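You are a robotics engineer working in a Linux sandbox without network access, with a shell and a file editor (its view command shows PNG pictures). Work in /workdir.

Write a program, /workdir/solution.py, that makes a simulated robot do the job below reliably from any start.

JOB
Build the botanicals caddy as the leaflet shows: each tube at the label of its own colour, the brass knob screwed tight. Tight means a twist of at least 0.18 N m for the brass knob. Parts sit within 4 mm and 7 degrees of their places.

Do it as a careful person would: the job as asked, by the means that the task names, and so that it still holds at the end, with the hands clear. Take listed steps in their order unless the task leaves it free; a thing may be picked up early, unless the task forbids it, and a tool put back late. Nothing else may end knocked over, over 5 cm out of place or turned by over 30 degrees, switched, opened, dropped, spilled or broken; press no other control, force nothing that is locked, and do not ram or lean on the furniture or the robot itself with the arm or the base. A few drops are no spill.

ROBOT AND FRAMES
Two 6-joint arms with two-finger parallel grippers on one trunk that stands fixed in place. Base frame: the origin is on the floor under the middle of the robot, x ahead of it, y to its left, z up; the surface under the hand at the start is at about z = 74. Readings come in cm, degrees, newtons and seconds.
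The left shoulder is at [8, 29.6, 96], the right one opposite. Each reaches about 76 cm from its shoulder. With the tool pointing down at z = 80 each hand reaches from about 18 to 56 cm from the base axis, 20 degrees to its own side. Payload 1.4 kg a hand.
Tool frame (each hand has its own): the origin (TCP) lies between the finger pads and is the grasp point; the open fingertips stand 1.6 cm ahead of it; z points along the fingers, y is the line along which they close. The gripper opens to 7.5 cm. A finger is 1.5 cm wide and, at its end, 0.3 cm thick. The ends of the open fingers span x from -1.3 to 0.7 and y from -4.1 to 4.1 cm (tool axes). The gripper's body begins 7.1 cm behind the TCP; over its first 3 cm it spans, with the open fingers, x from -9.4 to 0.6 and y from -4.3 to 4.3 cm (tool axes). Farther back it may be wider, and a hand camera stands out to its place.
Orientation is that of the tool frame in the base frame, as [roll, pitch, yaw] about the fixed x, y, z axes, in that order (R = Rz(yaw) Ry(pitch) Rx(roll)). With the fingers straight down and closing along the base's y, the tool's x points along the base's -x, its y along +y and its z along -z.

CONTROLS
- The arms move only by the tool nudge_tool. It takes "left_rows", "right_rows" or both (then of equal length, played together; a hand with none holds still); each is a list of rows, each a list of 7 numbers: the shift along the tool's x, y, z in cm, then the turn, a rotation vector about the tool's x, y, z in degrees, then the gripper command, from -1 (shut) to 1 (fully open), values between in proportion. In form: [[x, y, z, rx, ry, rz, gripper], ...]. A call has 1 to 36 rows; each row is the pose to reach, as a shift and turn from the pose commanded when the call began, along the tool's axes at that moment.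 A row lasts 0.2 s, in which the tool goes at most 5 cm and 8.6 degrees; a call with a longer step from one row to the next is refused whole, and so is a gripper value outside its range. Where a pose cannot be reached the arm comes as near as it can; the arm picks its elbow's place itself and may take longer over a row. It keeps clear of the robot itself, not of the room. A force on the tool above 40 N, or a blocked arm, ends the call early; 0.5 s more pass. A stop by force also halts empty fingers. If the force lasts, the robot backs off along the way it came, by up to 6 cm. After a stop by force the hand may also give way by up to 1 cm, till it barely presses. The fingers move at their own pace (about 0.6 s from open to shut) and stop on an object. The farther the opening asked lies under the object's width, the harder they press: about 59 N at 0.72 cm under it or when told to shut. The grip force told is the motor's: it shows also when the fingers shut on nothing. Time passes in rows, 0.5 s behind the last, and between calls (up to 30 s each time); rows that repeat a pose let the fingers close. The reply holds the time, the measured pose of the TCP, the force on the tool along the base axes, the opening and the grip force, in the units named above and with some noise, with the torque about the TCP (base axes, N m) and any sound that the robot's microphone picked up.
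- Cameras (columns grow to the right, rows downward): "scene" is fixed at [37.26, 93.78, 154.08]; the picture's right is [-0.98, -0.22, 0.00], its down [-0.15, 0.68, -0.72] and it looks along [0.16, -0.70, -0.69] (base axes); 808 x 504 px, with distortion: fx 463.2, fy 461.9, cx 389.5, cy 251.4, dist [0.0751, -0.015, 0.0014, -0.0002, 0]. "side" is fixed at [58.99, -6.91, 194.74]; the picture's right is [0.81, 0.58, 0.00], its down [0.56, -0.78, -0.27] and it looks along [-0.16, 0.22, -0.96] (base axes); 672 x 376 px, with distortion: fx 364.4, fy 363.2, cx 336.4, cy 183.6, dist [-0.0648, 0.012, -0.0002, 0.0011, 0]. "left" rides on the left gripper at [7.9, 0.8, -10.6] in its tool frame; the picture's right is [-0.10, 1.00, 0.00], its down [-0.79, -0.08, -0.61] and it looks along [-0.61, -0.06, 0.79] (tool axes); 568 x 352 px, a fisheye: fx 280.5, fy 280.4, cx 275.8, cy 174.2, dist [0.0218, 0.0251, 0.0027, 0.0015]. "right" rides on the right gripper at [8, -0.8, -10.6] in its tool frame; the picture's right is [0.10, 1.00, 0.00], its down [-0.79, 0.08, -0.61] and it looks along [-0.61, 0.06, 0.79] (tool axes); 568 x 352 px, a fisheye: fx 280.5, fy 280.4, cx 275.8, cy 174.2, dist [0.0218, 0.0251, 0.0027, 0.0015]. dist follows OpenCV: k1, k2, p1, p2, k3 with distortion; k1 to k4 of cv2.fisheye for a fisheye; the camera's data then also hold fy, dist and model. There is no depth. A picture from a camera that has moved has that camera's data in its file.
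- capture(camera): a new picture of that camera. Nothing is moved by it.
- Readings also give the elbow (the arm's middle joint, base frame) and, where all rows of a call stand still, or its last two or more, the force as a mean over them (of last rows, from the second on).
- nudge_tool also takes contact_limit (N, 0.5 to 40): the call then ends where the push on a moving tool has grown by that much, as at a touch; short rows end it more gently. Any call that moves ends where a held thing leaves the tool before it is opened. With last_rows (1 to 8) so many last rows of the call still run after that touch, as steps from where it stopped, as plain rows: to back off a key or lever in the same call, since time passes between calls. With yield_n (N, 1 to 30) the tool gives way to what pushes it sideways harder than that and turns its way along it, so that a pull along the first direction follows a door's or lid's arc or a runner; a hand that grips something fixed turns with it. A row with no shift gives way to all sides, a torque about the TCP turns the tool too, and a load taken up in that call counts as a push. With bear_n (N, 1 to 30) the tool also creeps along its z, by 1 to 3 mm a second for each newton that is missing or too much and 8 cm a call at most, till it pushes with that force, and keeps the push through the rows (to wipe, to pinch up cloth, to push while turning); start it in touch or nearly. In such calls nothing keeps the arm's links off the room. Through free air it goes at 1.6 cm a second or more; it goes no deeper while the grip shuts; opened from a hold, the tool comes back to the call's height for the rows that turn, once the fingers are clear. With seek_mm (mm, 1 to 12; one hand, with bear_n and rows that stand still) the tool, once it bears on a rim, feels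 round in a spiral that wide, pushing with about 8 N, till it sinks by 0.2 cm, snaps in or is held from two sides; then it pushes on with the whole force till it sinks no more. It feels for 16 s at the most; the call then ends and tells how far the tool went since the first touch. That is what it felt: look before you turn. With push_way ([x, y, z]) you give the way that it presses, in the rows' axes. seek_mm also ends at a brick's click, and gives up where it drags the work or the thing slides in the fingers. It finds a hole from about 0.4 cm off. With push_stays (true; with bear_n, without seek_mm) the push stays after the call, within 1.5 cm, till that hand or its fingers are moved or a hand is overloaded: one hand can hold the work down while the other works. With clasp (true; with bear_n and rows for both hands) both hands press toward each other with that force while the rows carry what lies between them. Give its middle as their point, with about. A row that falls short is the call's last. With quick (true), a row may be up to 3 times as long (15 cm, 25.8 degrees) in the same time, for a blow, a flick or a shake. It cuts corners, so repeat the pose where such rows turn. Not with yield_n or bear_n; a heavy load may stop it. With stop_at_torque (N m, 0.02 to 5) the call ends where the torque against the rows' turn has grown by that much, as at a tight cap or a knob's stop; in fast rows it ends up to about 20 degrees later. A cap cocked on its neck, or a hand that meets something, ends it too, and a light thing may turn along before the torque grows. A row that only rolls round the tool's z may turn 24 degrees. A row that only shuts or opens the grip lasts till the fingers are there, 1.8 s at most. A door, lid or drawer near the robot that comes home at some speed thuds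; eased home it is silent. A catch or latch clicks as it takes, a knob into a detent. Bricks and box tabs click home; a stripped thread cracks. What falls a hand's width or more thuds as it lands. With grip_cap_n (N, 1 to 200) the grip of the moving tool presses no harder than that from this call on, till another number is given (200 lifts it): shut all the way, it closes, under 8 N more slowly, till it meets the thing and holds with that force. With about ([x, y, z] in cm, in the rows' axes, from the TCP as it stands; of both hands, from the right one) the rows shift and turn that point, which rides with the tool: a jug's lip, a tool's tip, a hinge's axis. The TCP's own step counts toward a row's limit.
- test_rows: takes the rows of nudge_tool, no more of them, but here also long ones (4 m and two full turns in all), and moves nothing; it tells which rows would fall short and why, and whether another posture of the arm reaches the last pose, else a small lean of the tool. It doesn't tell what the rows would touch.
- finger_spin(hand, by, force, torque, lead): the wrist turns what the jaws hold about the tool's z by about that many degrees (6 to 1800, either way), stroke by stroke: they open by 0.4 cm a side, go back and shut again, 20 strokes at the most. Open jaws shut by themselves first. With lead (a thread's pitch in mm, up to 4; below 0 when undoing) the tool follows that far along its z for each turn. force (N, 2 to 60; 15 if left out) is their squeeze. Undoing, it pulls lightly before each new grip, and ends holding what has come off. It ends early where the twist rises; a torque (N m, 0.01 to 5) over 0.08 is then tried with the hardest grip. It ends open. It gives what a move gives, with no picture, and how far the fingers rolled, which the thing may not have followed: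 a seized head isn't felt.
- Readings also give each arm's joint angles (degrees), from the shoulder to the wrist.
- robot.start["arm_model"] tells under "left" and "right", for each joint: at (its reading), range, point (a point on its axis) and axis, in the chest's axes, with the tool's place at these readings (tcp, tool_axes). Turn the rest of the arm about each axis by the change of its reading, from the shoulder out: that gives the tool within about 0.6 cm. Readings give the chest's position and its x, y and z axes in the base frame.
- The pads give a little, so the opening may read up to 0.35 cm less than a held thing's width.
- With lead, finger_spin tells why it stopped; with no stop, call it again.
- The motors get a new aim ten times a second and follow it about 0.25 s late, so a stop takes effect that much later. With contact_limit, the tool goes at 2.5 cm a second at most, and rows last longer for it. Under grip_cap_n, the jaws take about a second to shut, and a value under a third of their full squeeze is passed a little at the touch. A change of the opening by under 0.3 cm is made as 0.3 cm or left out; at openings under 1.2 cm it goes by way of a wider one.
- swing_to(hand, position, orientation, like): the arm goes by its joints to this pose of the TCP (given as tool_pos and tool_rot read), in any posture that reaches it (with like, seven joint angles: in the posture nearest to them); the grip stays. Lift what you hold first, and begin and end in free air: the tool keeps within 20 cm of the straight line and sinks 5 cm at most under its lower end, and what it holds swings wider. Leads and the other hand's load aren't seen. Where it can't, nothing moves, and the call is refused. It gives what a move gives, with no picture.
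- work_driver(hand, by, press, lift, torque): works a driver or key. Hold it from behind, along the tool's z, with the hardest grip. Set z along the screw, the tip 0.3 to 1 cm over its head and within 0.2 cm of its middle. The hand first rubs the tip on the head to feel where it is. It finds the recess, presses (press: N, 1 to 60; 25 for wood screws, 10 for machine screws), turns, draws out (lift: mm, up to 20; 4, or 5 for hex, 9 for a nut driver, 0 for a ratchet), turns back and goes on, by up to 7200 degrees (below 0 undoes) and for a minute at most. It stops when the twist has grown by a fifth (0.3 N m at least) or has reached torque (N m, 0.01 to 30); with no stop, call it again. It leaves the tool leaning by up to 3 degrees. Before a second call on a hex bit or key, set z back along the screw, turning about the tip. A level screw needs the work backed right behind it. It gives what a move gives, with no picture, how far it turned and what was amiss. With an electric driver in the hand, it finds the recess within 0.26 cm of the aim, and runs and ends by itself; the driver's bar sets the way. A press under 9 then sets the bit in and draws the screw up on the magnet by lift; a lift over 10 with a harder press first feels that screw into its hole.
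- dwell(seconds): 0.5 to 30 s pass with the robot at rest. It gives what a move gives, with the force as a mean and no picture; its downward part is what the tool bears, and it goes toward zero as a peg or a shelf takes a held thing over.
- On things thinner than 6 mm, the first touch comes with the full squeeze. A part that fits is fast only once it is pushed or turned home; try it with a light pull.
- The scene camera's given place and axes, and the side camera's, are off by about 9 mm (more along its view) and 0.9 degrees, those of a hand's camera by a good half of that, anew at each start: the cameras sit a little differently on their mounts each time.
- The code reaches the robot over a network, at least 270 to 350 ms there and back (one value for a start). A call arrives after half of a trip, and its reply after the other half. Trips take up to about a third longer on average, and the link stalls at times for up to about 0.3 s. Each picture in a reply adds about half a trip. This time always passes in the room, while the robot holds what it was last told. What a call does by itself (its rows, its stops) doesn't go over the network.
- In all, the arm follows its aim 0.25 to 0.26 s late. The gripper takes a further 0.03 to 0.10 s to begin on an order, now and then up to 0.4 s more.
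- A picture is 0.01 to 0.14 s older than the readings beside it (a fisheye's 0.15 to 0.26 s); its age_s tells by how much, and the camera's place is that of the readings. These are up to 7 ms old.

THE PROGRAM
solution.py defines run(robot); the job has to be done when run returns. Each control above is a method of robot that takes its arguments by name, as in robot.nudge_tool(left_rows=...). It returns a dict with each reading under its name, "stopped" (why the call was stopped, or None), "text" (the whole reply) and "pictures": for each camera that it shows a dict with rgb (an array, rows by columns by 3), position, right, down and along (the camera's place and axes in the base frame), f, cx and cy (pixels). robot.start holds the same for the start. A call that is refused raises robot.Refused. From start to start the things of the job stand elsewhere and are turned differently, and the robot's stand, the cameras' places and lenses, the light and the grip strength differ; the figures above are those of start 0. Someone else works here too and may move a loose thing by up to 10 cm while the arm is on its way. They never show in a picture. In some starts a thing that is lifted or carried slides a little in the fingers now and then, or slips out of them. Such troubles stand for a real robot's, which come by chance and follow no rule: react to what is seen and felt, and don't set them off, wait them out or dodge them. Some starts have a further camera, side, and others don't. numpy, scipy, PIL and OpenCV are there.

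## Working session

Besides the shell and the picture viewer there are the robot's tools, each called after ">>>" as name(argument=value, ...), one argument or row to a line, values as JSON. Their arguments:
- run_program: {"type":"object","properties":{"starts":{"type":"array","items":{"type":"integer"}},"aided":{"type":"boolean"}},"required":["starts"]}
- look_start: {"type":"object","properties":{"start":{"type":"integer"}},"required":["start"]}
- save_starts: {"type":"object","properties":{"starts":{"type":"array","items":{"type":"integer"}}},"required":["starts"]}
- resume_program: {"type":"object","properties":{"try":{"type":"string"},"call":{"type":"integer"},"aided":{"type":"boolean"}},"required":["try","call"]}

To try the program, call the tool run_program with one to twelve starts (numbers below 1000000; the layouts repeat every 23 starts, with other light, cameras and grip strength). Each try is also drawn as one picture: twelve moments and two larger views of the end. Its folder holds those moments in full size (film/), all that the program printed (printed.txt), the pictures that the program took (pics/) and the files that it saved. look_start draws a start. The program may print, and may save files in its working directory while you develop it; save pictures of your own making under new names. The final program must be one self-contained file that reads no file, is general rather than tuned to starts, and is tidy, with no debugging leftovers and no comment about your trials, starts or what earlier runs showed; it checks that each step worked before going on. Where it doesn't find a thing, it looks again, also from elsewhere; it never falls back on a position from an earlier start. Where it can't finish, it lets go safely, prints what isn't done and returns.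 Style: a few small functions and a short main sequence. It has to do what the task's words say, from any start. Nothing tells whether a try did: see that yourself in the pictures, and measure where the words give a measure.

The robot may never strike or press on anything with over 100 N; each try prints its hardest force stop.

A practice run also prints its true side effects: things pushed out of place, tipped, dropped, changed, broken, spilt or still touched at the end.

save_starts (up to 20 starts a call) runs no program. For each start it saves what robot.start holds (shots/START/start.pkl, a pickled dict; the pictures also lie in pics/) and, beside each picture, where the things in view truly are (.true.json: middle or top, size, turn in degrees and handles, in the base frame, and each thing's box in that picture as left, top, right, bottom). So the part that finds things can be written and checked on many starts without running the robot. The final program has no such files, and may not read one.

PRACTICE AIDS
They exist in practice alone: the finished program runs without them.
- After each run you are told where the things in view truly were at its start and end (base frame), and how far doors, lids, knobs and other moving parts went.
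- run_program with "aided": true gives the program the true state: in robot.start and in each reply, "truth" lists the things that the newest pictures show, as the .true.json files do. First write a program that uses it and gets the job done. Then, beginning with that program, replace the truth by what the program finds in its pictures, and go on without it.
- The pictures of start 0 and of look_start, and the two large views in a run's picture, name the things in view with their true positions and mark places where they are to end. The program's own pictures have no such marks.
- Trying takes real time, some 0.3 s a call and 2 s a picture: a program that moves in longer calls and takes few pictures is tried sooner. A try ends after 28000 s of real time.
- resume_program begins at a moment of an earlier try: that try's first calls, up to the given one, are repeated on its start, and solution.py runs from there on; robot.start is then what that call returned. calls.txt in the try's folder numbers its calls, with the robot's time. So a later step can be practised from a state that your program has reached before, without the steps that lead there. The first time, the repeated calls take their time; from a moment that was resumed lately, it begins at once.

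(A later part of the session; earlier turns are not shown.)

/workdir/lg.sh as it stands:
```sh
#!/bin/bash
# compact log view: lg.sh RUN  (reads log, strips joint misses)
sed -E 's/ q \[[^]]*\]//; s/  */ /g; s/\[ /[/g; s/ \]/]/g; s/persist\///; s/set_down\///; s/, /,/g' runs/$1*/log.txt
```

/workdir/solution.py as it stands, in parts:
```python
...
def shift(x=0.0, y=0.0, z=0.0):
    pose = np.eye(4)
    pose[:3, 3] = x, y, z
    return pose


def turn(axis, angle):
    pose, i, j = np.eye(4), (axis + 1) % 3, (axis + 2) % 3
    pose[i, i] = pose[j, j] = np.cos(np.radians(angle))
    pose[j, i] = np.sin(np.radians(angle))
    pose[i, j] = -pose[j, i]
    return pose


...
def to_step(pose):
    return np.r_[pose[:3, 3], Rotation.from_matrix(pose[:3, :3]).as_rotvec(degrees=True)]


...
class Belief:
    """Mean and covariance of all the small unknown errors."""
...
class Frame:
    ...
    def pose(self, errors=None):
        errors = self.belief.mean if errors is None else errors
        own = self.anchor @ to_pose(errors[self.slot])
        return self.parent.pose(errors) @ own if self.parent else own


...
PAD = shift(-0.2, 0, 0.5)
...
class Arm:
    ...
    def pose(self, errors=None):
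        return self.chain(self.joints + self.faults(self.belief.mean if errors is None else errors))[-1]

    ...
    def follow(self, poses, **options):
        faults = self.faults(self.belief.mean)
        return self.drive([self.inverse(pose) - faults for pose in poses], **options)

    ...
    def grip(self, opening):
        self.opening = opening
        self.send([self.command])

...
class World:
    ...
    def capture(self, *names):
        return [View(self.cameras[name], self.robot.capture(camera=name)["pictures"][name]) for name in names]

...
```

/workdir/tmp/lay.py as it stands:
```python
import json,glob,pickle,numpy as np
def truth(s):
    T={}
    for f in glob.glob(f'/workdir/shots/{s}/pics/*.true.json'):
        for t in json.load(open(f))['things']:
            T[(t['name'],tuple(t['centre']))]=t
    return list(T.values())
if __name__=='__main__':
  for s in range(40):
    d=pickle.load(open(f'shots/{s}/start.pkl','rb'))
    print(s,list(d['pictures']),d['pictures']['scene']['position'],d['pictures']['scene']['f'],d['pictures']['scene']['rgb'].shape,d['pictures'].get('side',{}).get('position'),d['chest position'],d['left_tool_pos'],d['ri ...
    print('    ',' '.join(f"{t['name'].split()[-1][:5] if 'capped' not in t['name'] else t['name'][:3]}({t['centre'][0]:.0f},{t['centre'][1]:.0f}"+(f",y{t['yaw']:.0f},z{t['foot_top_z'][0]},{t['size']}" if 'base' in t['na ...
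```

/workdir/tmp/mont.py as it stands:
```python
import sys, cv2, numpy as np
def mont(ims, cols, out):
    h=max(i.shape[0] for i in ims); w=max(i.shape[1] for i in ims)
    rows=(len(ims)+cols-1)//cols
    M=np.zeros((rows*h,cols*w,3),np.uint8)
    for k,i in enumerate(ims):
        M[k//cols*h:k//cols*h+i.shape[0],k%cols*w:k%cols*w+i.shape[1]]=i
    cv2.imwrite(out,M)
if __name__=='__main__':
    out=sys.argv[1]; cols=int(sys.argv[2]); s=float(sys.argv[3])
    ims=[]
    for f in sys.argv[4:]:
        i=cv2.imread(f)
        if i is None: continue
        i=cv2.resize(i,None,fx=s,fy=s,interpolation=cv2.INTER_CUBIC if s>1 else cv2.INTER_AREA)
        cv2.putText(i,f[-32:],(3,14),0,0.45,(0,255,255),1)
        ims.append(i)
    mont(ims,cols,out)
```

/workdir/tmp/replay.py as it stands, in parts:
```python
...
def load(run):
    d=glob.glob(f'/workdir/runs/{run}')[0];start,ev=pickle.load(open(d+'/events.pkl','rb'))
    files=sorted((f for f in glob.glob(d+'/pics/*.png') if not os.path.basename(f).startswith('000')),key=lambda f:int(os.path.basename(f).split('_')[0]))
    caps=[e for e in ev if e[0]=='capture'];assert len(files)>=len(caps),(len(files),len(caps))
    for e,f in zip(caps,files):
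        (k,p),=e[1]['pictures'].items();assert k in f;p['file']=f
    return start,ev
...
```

```bash
cd /workdir && cat tmp/off.py tmp/replay.py tmp/t4.py && python3 - <<'E'
import json
t=json.load(open('shots/9/pics/000_scene.true.json')) if __import__('os').path.exists('shots/9/pics/000_scene.true.json') else None
import glob; print(glob.glob('shots/9/*'), glob.glob('shots/9/pics/*'))
E
```

```text
"""offline helpers"""
import glob,sys,pickle,json,time,types
sys.path.insert(0,'/workdir/tmp')
import numpy as np,cv2
cv2.setNumThreads(1)
from lay import truth
from mont import mont
np.set_printoptions(suppress=True,precision=2,linewidth=190)
src=''.join(open(f).read() for f in sorted(glob.glob('/workdir/src/[a-y]_*.py')))
open('/workdir/tmp/core.py','w').write(src)
import core
from core import *
class Still:
    def __init__(s,n): s.start=pickle.load(open(f'/workdir/shots/{n}/start.pkl','rb'))
    def capture(s,camera): return s.start
def true_pose(part,T,near=None):
    key={'base':'caddy base','guide plate':'guide plate','knob':'brass knob'}.get(part.name) or ('walnut sleeve' if 'sleeve' in part.name else part.colour+'-capped')
    c=sorted([t for t in T if key in t['name']],key=lambda t:t['centre'][0])
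    if not c: return None
    t=c[-1] if 'upper' in part.name else c[0]
    if near is not None: t=min(c,key=lambda t:norm(np.subtract(t['centre'],near)))
    return shift(*t['centre'][:2],t['foot_top_z'][0])@turn(Z,t['yaw']-90)
def overlay(w,v,parts,s=2,crop=None):
    im=cv2.resize(v.lens['rgb'][...,::-1],None,fx=s,fy=s,interpolation=cv2.INTER_CUBIC);A=[]
    for p in parts:
        if p.anchor is None: continue
        o=w.outline(v,p);px=v.project(carry(inv(v.camera.pose())@p.pose(),o[:,:3]));A+=list(px)
        for u in px: cv2.circle(im,(int((u.real+.5)*s),int((u.imag+.5)*s)),1 if s>=2 else 0,(0,255,0),-1)
    if crop:
        c=np.mean(A) if A else 100+100j
        im=cv2.getRectSubPix(im,(crop,crop),(float(c.real*s),float(c.imag*s)))
    return im
"""Replays a try's recorded replies through the current code, and collects each track() call."""
from off import *
import copy,os
class End(BaseException): pass
def load(run):
    d=glob.glob(f'/workdir/runs/{run}')[0];start,ev=pickle.load(open(d+'/events.pkl','rb'))
    files=sorted((f for f in glob.glob(d+'/pics/*.png') if not os.path.basename(f).startswith('000')),key=lambda f:int(os.path.basename(f).split('_')[0]))
    caps=[e for e in ev if e[0]=='capture'];assert len(files)>=len(caps),(len(files),len(caps))
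    for e,f in zip(caps,files):
        (k,p),=e[1]['pictures'].items();assert k in f;p['file']=f
    return start,ev
KEY=lambda p:{'base':'caddy base','guide plate':'guide plate','knob':'brass knob'}.get(p.name) or ('walnut sleeve' if 'sleeve' in p.name else p.colour+'-capped')
def mid(p): return carry(p.pose(),(0,0,{'knob':3.55}.get(p.name,p.shape.drums[-1][2])/2))
def tru(p,T):
    L=[t for t in T if KEY(p) in t['name']];return min(L,key=lambda t:norm(mid(p)-t['centre'])) if L else None
def err(w,p,T):
    t,b=tru(p,T),tru(w.base,T)
    if t is None or b is None: return np.full(3,np.nan)
    return mid(p)-t['centre']-(0 if p is w.base else mid(w.base)-b['centre'])
def where():
    f=sys._getframe(2);L=[]
    while f and f.f_code.co_name!='run': L.append(f.f_code.co_name);f=f.f_back
    return L
class Tape:
    class Refused(Exception): pass
    def __init__(s,run): s.start,s.ev=load(run);s.i=0;s.T=s.start.get('truth') or [];s.n=0
    def peek(s):
        if s.i>=len(s.ev): raise End
        return s.ev[s.i]
    def feed(s):
        e=s.ev[s.i];s.i+=1;a=s.w.arms[e[1]]
        for r in e[3]: a.read(r);s.n=r['n']
        return a
    def capture(s,camera):
        while s.peek()[0]=='send': s.feed()
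        o=s.peek()[1];s.i+=1;s.n=o['n']
        if camera not in o['pictures']: print('desync at',s.n);raise End
        new=o.get('truth') or [];s.T=new+[t for t in s.T if not any(t['name']==u['name'] for u in new)]
        p=o['pictures'][camera];return dict(pictures={camera:dict(p,rgb=cv2.imread(p['file'])[...,::-1].copy())})
def replay(run,hook):
    t=Tape(run);keep=World.__init__,Arm.send,Arm.trim,World.track
    def init(s,r): t.w=s;keep[0](s,r)
    def send(s,c,**k):
        e=t.peek()
        if e[0]!='send' or e[1]!=s.side: return True
        t.feed()
        if s.load and s.width<1.5: raise Trouble('slip')
        return not(s.reply['stopped'] or 'out of reach' in s.reply['text'])
    def trim(s,*a,**k):
        while t.peek()[0]=='send' and 'trim' in t.peek()[2]: t.feed()
    def track(s,views,part,*a,**k):
        before=s.belief.state;ok=keep[3](s,views,part,*a,**k);r=hook(t,s,views,part,ok,before,where());return ok if r is None else r
    World.__init__,Arm.send,Arm.trim,World.track=init,send,trim,track
    try: core.run(t)
    except (End,Trouble) as e: pass
    finally: World.__init__,Arm.send,Arm.trim,World.track=keep
    return t
def snap(t,w,views,part,ok,before,wh):
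    memo={id(t):None,id(w.belief.cov):None}
    for sh in (BASE,PLATE,SLEEVE,TUBE,KNOB): memo[id(sh)]=sh
    c=copy.deepcopy(w,memo);c.belief.cov=w.belief.cov
    return dict(n=t.n,w=c,T=t.T,part=w.parts.index(part),ok=ok,before=before,where=wh,views=[([k for k,f in w.cameras.items() if f is v.camera][0],dict(v.lens,rgb=None)) for v in views])
def thaw(s):
    w=s['w']
    for p,sh in zip(w.parts,[core.BASE,core.PLATE]+[core.TUBE]*7+[core.SLEEVE]*2+[core.KNOB]): p.shape=sh
    return w,w.parts[s['part']],[View(w.cameras[k],dict(l,rgb=cv2.imread(l['file'])[...,::-1].copy())) for k,l in s['views']]
def snaps(run):
    f=f'/workdir/tmp/snap_{run}.pkl'
    if not os.path.exists(f):
        S=[];replay(run,lambda *a:S.append(snap(*a)));pickle.dump(S,open(f,'wb'))
    return pickle.load(open(f,'rb'))
if __name__=='__main__':
    for r in sys.argv[1:]: S=snaps(r);print(r,len(S),S[-1]['n'])
from off import *
from multiprocessing import Pool
def tele(self,goal): self.joints=self.inverse(goal)
Arm.travel=tele
def one(n):
    r=Still(n);w=World(r);T=truth(n)+truth((n+23) if n+23<40 else n);t0=time.time()
    for p in w.parts: p.put(true_pose(p,T))
    L,R=w.arms.values();s='%2d'%n
    def inst(arm,p,seat):
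        c,g,sp=plan(w,arm,p,seat)
        if g is None: o=' %s:NONE'%p.name[:2]
        else: o=' %s:%.0f/%.0f'%(p.name[:2],c,np.degrees(np.arccos(-g[2,2])))
        p.put(seat.pose,parent=w.base);return o
    go_watch(w,R)
    sl=sorted(w.sleeves,key=lambda part:-norm(part.pose()[:3,3]-L.shoulder))
    for p,h in zip((sl[0],w.plate,sl[1]),STACK): s+=inst(L,p,Seat(shift(z=h),[ROD_TOP]))
    go_watch(w,L)
    for t in sorted(w.tubes,key=lambda part:norm(part.pose()[:3,3]-R.shoulder)):
        well=WELLS[LABELS.index(t.colour)];s+=inst(R,t,Seat(shift(well.real,well.imag,WELL_FLOOR),[STACK[1]+.6,BASE_TOP]))
    go_watch(w,R);s+=inst(L,w.knob,Seat(shift(z=THREAD_START),[ROD_TOP]))
    go_lookout(R);go_lookout(L)
    for a in (L,R): t,h=widest_swing(w,a);s+=' sw %d/%d'%(t,4*len(h)-4)
    return s+' %.0fs'%(time.time()-t0)
with Pool(2) as P:
    for s in P.imap(one,range(23)): print(s,flush=True)
['shots/9/start.pkl', 'shots/9/pics'] ['shots/9/pics/000_scene.png', 'shots/9/pics/000_left.json', 'shots/9/pics/000_left.png', 'shots/9/pics/000_side.true.json', 'shots/9/pics/000_scene.json', 'shots/9/pics/000_scene.true.json', 'shots/9/pics/000_right.true.json', 'shots/9/pics/000_right.png', 'shots/9/pics/000_left.true.json', 'shots/9/pics/000_side.json', 'shots/9/pics/000_right.json', 'shots/9/pics/000_side.png']
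```

```bash
cd /workdir && ./lg.sh 008_start9 | tail -32 | cut -c1-260; python3 - <<'E'
import json,pickle
t=json.load(open('/workdir/shots/9/pics/000_scene.true.json'))
L=t if isinstance(t,list) else t.get('things',t)
for x in L:
    if 'knob' in x['name'] or 'base' in x['name']: print(x)
s,ev=pickle.load(open('/workdir/runs/008_start9/events.pkl','rb'))
for e in ev[::-1]:
    if e[0]=='capture':
        print([x for x in e[1]['truth'] if 'knob' in x['name']]); break
E
```

```text
 580 1349.3 !! stopped in row 17 (left hand): the torque grew by the amount asked; the commanded pose is now the measured one ['stopped in row 17 (left hand): the torque grew by the amount asked; the commanded pose is now the measured one']
 581 1350.5 l tighten/grip 1 [55.5 4.4 89.9] F [0.2,-1.4,0.1] [0.0,0.03,0.0] w 4.99
 582 1352.8 l tighten/move 7 [55.5 4.4 93.5] miss [0.01 0.01 -0.46] F [-0.6,0.0,-2.1] [-0.01,-0.02,0.0] w 4.99
 584 1352.8 track base ok - 0.51 - 0.55 at [55.64 5. 81.13] tilt 0.0 | err [0.24 -0. 0.03] tt 0 yawerr -1.0
 584 1352.8 track knob ok 0.43 - 0.55 - at [55.71 4.27 88.38] tilt 0.3 | err [0.18 -0.64 -0.25] tt 0
 585 1359.9 l go_lookout/travel 24 [27.6 31.9 97.9] miss [-0.19 -0.22 0.25] F [1.5,-0.5,1.7] [0.04,-0.02,0.04] w 4.99
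 589 1359.9 track base ok 0.60 0.60 0.65 0.73 0.62 0.59 0.65 0.73 at [55.63 4.56 81.13] tilt 0.0 | err [0.23 -0.44 0.03] tt 0 yawerr -0.9
 589 1359.9 track guide plate ok 0.68 0.47 0.52 0.61 0.70 0.46 0.51 0.61 at [55.6 4.53 81.52] tilt 0.1 | err [0.06 -0.04 0.09] tt 0 yawerr -0.4
 589 1359.9 track blue tube ok 0.37 - - -0.01 0.71 - - -0.01 at [61. 3.84 80.75] tilt 0.6 | err [-0.23 0.77 0.62] tt 0
 589 1359.9 track red tube ok 0.53 - - -0.01 0.53 - - -0.01 at [60.32 7.99 80.11] tilt 1.0 | err [0.08 -0.08 -0.02] tt 0
 589 1359.9 track yellow tube ok 0.53 - - -0.00 0.60 - - -0.00 at [55.87 10.4 80.18] tilt 0.9 | err [0.13 0.02 0.05] tt 0
 589 1359.9 track purple tube ok 0.69 0.52 - -0.00 0.69 0.52 - -0.00 at [51.24 8.54 80.17] tilt 0.2 | err [0.11 0.16 0.04] tt 0
 589 1359.9 track green tube ok 0.62 0.43 0.28 0.49 0.61 0.40 0.29 0.42 at [49.9 3.61 80.22] tilt 0.9 | err [0.06 0.02 0.09] tt 0
 589 1359.9 track pink tube ok 0.46 - 0.40 -0.00 0.37 - - -0.01 at [52.82 -0.61 80.2] tilt 0.4 | err [-0.01 -0. 0.08] tt 0
 589 1359.9 track orange tube ok 0.59 - - -0.00 0.62 - - -0.00 at [57.89 -0.75 80.2] tilt 0.5 | err [-0.05 -0.05 0.07] tt 0
 589 1359.9 track lower sleeve ok 0.72 - - - 0.72 - - -0.01 at [55.67 4.55 84.78] tilt 0.8 | err [0.13 -0.05 0.05] tt 0
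 589 1359.9 track upper sleeve LOST - - - - - - - - at [55.64 4.56 78.14] tilt 0.3 | err [0.1 -0.04 -6.59] tt 0
 589 1359.9 TROUBLE the upper sleeve is not where it should be
 589 1359.9 Traceback (most recent call last):
 File "solution.py",line 1069,in run
 try: _run(Spy(robot))
 ~~~~^^^^^^^^^^^^
 File "solution.py",line 981,in run
 world.look(world.cameras,*world.parts)
 ~~~~~~~~~~^^^^^^^^^^^^^^^^^^^^^^^^^^^^^
 File "solution.py",line 663,in look
 raise Trouble(f"the {part.name} is not where it should be")
<run_path>.Trouble: the upper sleeve is not where it should be

 589 1359.9 errors left [-0.5 -0.26 0.1 -0.9 -0.22 -0.22 0.17 0.41 0.1 -0.19 -0.48 -0.44 0. 0.65 0.08 1.97 2.27 -0.16 -0.18 -0.05 -0. -0.05 -0.06 -0.04 -0. -0. -0.01 -0.01 0.01 0.01] lag [-0.1 -0.19 -0.92 -0.43 -0.52 -0.34 0.76 0.97 0.18 0.38 0.61 1.07]
 589 1359.9 errors right [-0.56 -0.36 0.03 0.36 -0.33 -1.58 0.19 0.47 0.03 -0.18 -0.64 0.07 0. 1.01 -0.75 2.78 2.19 -0.01 -0.14 -0.05 -0.01 -0.04 -0.04 0.02 -0.05 0.02 0.01 0.03 0.24 0.1] lag [-0.35 -0.65 -0.97 -0.54 -0.62 -0.71 0.12 1.1 0.64 0.19 0.1 0.17]
 589 1359.9 END cpu 71
{'name': 'marble caddy base', 'centre': [55.3, 5.0, 81.1], 'size': [19.9, 19.9, 14.2], 'yaw': 75.0, 'tilt': 0, 'foot_top_z': [74.0, 88.2], 'box': [303, 197, 399, 285]}
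{'name': 'brass knob', 'centre': [55.0, 42.8, 75.8], 'size': [3.2, 3.2, 3.6], 'yaw': -167.0, 'tilt': 0, 'foot_top_z': [74.0, 77.5], 'box': [309, 383, 329, 408]}
[{'name': 'brass knob', 'centre': [55.3, 5.0, 88.6], 'size': [3.2, 3.2, 3.6], 'yaw': 101.0, 'tilt': 0, 'foot_top_z': [86.8, 90.3]}]
```

```bash
cd /workdir && cat src/[a-c]_*.py > solution.py && cat >> solution.py <<'E'

def run(robot):
    np.set_printoptions(suppress=True, precision=2)
    arm = Arm(robot, "left", Belief()); arm.opening = 0
    def yaw():
        T = robot.capture(camera="scene")["truth"]
        return [(t['yaw'], t['centre'][2]) for t in T if 'knob' in t['name'] or 'caddy base' in t['name']]
    c = shift(*(arm.pose() @ PAD)[:3, 3]); P0 = arm.pose()
    at = lambda a: c @ turn(Z, -a) @ inv(c) @ P0
    print('start', yaw())
    for s in range(3):
        for a in range(16, 113, 16):
            arm.follow([at(b) for b in range(a - 12, a + 1, 4)], free=False)
            print(s, a, 'read turn %.1f' % to_step(arm.pose() @ inv(P0))[5], arm.reply['left_moment'], arm.reply['left_force'], yaw(), [l for l in arm.reply['text'].split('\n') if 'sound' in l or 'hear' in l or 'stop' in l])
        arm.grip(5); print('open', yaw())
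        arm.follow([at(b) for b in range(112, -1, -4)]); arm.grip(0); print('shut', yaw())
E
```

```text
(no output)
```

>>> resume_program(
  try="008_start9",
  call=569,
  aided=true,
)

```text
start 9: the program ran to its end; ended at 1384 s after 58 calls; force stops 0; side effects: bc knob is still touched; picture: runs/009_start9/film.png
truly, at the start (base frame, cm): marble caddy base middle [55.3, 5.0, 81.1], turned 75.0 degrees; walnut sleeve middle [40.7, 33.9, 76.1], turned 117.0 degrees; walnut sleeve middle [49.7, 50.5, 76.1], turned 41.0 degrees; bamboo guide plate middle [57.8, 29.1, 75.2], turned 81.0 degrees; blue-capped pea flower tube middle [37.6, -25.0, 79.8], turned -106.0 degrees; red-capped hibiscus tube middle [62.1, -20.4, 79.8], turned -83.0 degrees; yellow-capped chamomile tube middle [36.7, -19.5, 79.8], turned -88.0 degrees; purple-capped lavender tube middle [59.9, -15.3, 79.8], turned -65.0 degrees; green-capped mint tube middle [35.8, -13.9, 79.8], turned -70.0 degrees; pink-capped rose tube middle [38.4, -30.5, 79.8], turned -61.0 degrees; orange-capped calendula tube middle [64.3, -25.6, 79.8], turned -38.0 degrees; brass knob middle [55.0, 42.8, 75.8], turned -167.0 degrees; bamboo tube holder middle [37.1, -22.2, 75.3], turned -81.0 degrees; bamboo tube holder middle [62.1, -20.4, 75.3], turned -67.0 degrees
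truly, at the end (base frame, cm): marble caddy base middle [55.4, 5.0, 81.1], turned 75.0 degrees; walnut sleeve middle [55.3, 5.0, 84.7], turned 6.0 degrees; walnut sleeve middle [55.4, 5.0, 78.1], turned -5.0 degrees; bamboo guide plate middle [55.3, 5.0, 81.4], turned 75.0 degrees; blue-capped pea flower tube middle [61.0, 3.5, 80.1], turned -44.0 degrees; red-capped hibiscus tube middle [60.0, 8.5, 80.1], turned -64.0 degrees; yellow-capped chamomile tube middle [55.6, 10.8, 80.1], turned -78.0 degrees; purple-capped lavender tube middle [50.9, 8.8, 80.1], turned -45.0 degrees; green-capped mint tube middle [49.6, 4.1, 80.1], turned -61.0 degrees; pink-capped rose tube middle [52.5, -0.2, 80.1], turned -24.0 degrees; orange-capped calendula tube middle [57.7, -0.3, 80.1], turned -11.0 degrees; brass knob middle [55.3, 5.0, 88.6], turned 97.0 degrees; bamboo tube holder middle [37.1, -22.2, 75.3], turned -81.0 degrees; leaflet middle [83.6, -2.4, 87.3], turned -101.0 degrees; bamboo tube holder middle [61.6, -20.5, 75.3], turned -66.0 degrees
start [(75.0, 81.1), (178.0, 88.6)]
0 16 read turn -14.5 [-0.28, 0.17, 0.11] [5.3, -4.5, 2.8] [(75.0, 81.1), (163.0, 88.6)] []
0 32 read turn -30.6 [-0.31, 0.04, 0.09] [2.8, -2.3, 2.2] [(75.0, 81.1), (147.0, 88.6)] []
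0 48 read turn -46.2 [-0.3, 0.19, 0.17] [3.5, -1.9, 1.2] [(75.0, 81.1), (132.0, 88.6)] []
0 64 read turn -60.6 [-0.32, 0.1, 0.43] [-2.6, 1.3, 1.8] [(75.0, 81.1), (118.0, 88.6)] []
0 80 read turn -75.0 [-0.19, 0.08, 0.86] [-0.7, -0.6, -1.5] [(75.0, 81.1), (107.0, 88.6)] []
0 96 read turn -93.1 [-0.26, 0.46, 0.58] [-4.4, 0.3, -0.3] [(75.0, 81.1), (106.0, 88.6)] []
0 112 read turn -108.5 [-0.16, 0.38, 0.77] [-6.7, 0.6, -0.4] [(75.0, 81.1), (104.0, 88.6)] []
open [(75.0, 81.1), (104.0, 88.6)]
shut [(75.0, 81.1), (104.0, 88.6)]
1 16 read turn -12.7 [-0.06, -0.04, 0.66] [3.3, -4.6, 2.3] [(75.0, 81.1), (103.0, 88.6)] []
1 32 read turn -28.3 [0.01, 0.05, 0.69] [3.7, -4.3, 1.5] [(75.0, 81.1), (103.0, 88.6)] []
1 48 read turn -43.4 [-0.23, -0.04, 0.67] [3.2, -2.3, -0.4] [(75.0, 81.1), (102.0, 88.6)] []
1 64 read turn -58.5 [-0.14, -0.14, 0.99] [-3.8, -0.9, 1.5] [(75.0, 81.1), (101.0, 88.6)] []
1 80 read turn -76.5 [-0.29, 0.34, 0.71] [-2.8, 0.1, -2.8] [(75.0, 81.1), (101.0, 88.6)] []
1 96 read turn -93.2 [-0.28, 0.14, 0.63] [-2.4, -0.9, 0.6] [(75.0, 81.1), (100.0, 88.6)] []
1 112 read turn -107.5 [-0.08, 0.4, 0.83] [-4.8, -1.0, -0.6] [(75.0, 81.1), (100.0, 88.6)] []
open [(75.0, 81.1), (100.0, 88.6)]
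shut [(75.0, 81.1), (100.0, 88.6)]
2 16 read turn -12.3 [-0.04, -0.08, 0.69] [0.8, -2.1, 1.2] [(75.0, 81.1), (99.0, 88.6)] []
2 32 read turn -28.9 [-0.12, -0.02, 0.47] [-0.9, -0.5, 0.9] [(75.0, 81.1), (99.0, 88.6)] []
2 48 read turn -42.9 [-0.24, -0.06, 0.75] [3.6, -1.9, 1.2] [(75.0, 81.1), (99.0, 88.6)] []
2 64 read turn -59.2 [-0.12, -0.08, 1.1] [-3.1, 0.0, -0.5] [(75.0, 81.1), (98.0, 88.6)] []
2 80 read turn -77.0 [-0.24, 0.04, 0.75] [-2.4, -1.5, 1.0] [(75.0, 81.1), (98.0, 88.6)] []
2 96 read turn -93.2 [-0.22, 0.22, 0.63] [-2.8, -1.7, -0.8] [(75.0, 81.1), (97.0, 88.6)] []
2 112 read turn -108.6 [-0.2, -0.02, 0.86] [-7.4, -0.9, -0.2] [(75.0, 81.1), (97.0, 88.6)] []
open [(75.0, 81.1), (97.0, 88.6)]
shut [(75.0, 81.1), (97.0, 88.6)]
```

```bash
cd /workdir && ls tmp/*.png | head -50; ls runs/008_start9/pics | head -40; python3 - <<'E'
import pickle
for r in ('008_start9','008_start2','008_start4'):
    s,ev=pickle.load(open(f'/workdir/runs/{r}/events.pkl','rb'))
    print(r,[e[3][-1][e[1]+'_finger_force'] for e in ev if e[0]=='send' and e[2].endswith('pick_up/grip')])
E
```

```text
tmp/a.png
tmp/b.png
000_left.json
000_left.png
000_right.json
000_right.png
000_scene.json
000_scene.png
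000_side.json
000_side.png
004_scene.json
004_scene.png
005_side.json
005_side.png
006_right.json
006_right.png
007_left.json
007_left.png
010_left.json
010_left.png
012_left.json
012_left.png
015_left.json
015_left.png
018_left.json
018_left.png
022_right.json
022_right.png
025_right.json
025_right.png
028_right.json
028_right.png
031_right.json
031_right.png
037_scene.json
037_scene.png
038_side.json
038_side.png
039_right.json
039_right.png
040_left.json
040_left.png
008_start9 [52.1, 51.7, 51.8, 52.2, 52.0, 52.0, 51.5, 51.9, 52.4, 52.1, 52.5]
008_start2 [59.6, 60.1, 60.1, 60.3, 59.2, 60.3, 60.4, 60.2, 60.5, 59.8, 60.3]
008_start4 [54.1, 53.6, 53.9, 53.7, 54.2, 53.8, 53.5, 54.1, 54.4, 53.9, 54.3]
```

```bash
cd /workdir && python3 - <<'E'
import cv2,numpy as np
L=[cv2.imread(f'runs/{r}/pics/{f}.png') for r,f in (('008_start9','012_left'),('008_start2','012_left'),('008_start4','012_left'),('008_start9','025_right'))]
L=[x for x in L if x is not None]
while len(L)<4: L.append(L[0])
im=np.vstack([np.hstack(L[:2]),np.hstack(L[2:])])
cv2.imwrite('tmp/a.png',im)
E
ls; ls shots/9/pics; ls start0 start0/pics
```

```text
build.sh
lg.sh
pics
runs
shots
solution.py
src
start0
tmp
000_left.json
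000_left.png
000_left.true.json
000_right.json
000_right.png
000_right.true.json
000_scene.json
000_scene.png
000_scene.true.json
000_side.json
000_side.png
000_side.true.json
start0:
pics

start0/pics:
000_left.json
000_left.png
000_right.json
000_right.png
000_scene.json
000_scene.png
000_side.json
000_side.png
```

View /workdir/runs/008_start9/film.png

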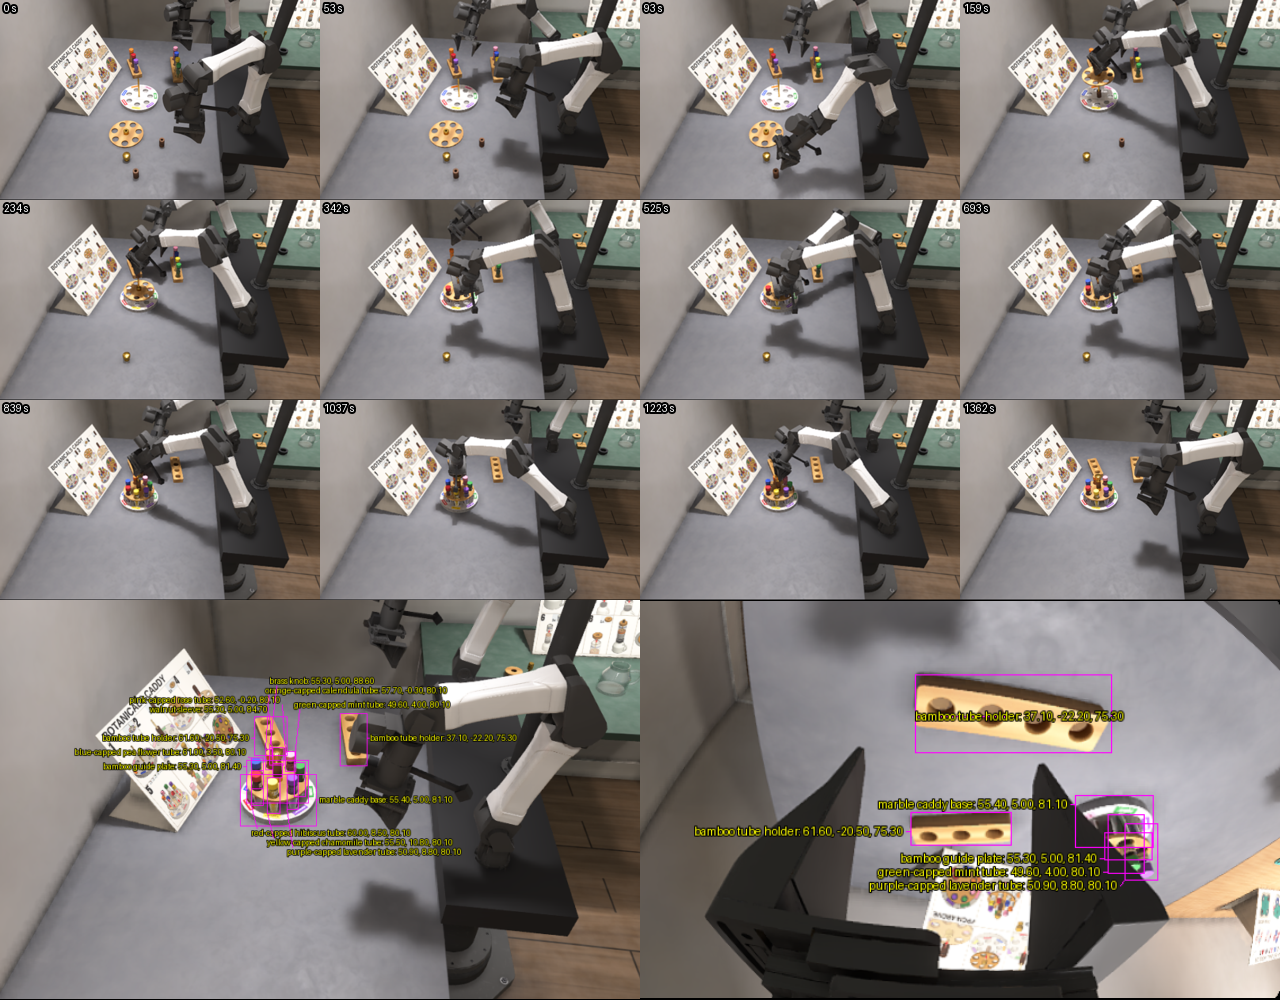

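```bash
cd /workdir && python3 - <<'E'
import cv2,numpy as np,json
out=[]
for n in (9,2,14,21):
    T=json.load(open(f'shots/{n}/pics/000_scene.true.json'))
    T=T if isinstance(T,list) else T['things']
    im=cv2.imread(f'shots/{n}/pics/000_scene.png')
    g=cv2.cvtColor(im,cv2.COLOR_BGR2GRAY)
    b=[t['box'] for t in T if 'caddy base' in t['name']][0]
    crop=im[max(b[1]-170,0):b[3]+40, max(b[0]-220,0):b[0]+30]
    crop=cv2.resize(crop,(750,850),interpolation=cv2.INTER_CUBIC)
    out.append(crop)
cv2.imwrite('tmp/a.png',np.hstack(out[:2]))
E
```

```text
(no output)
```

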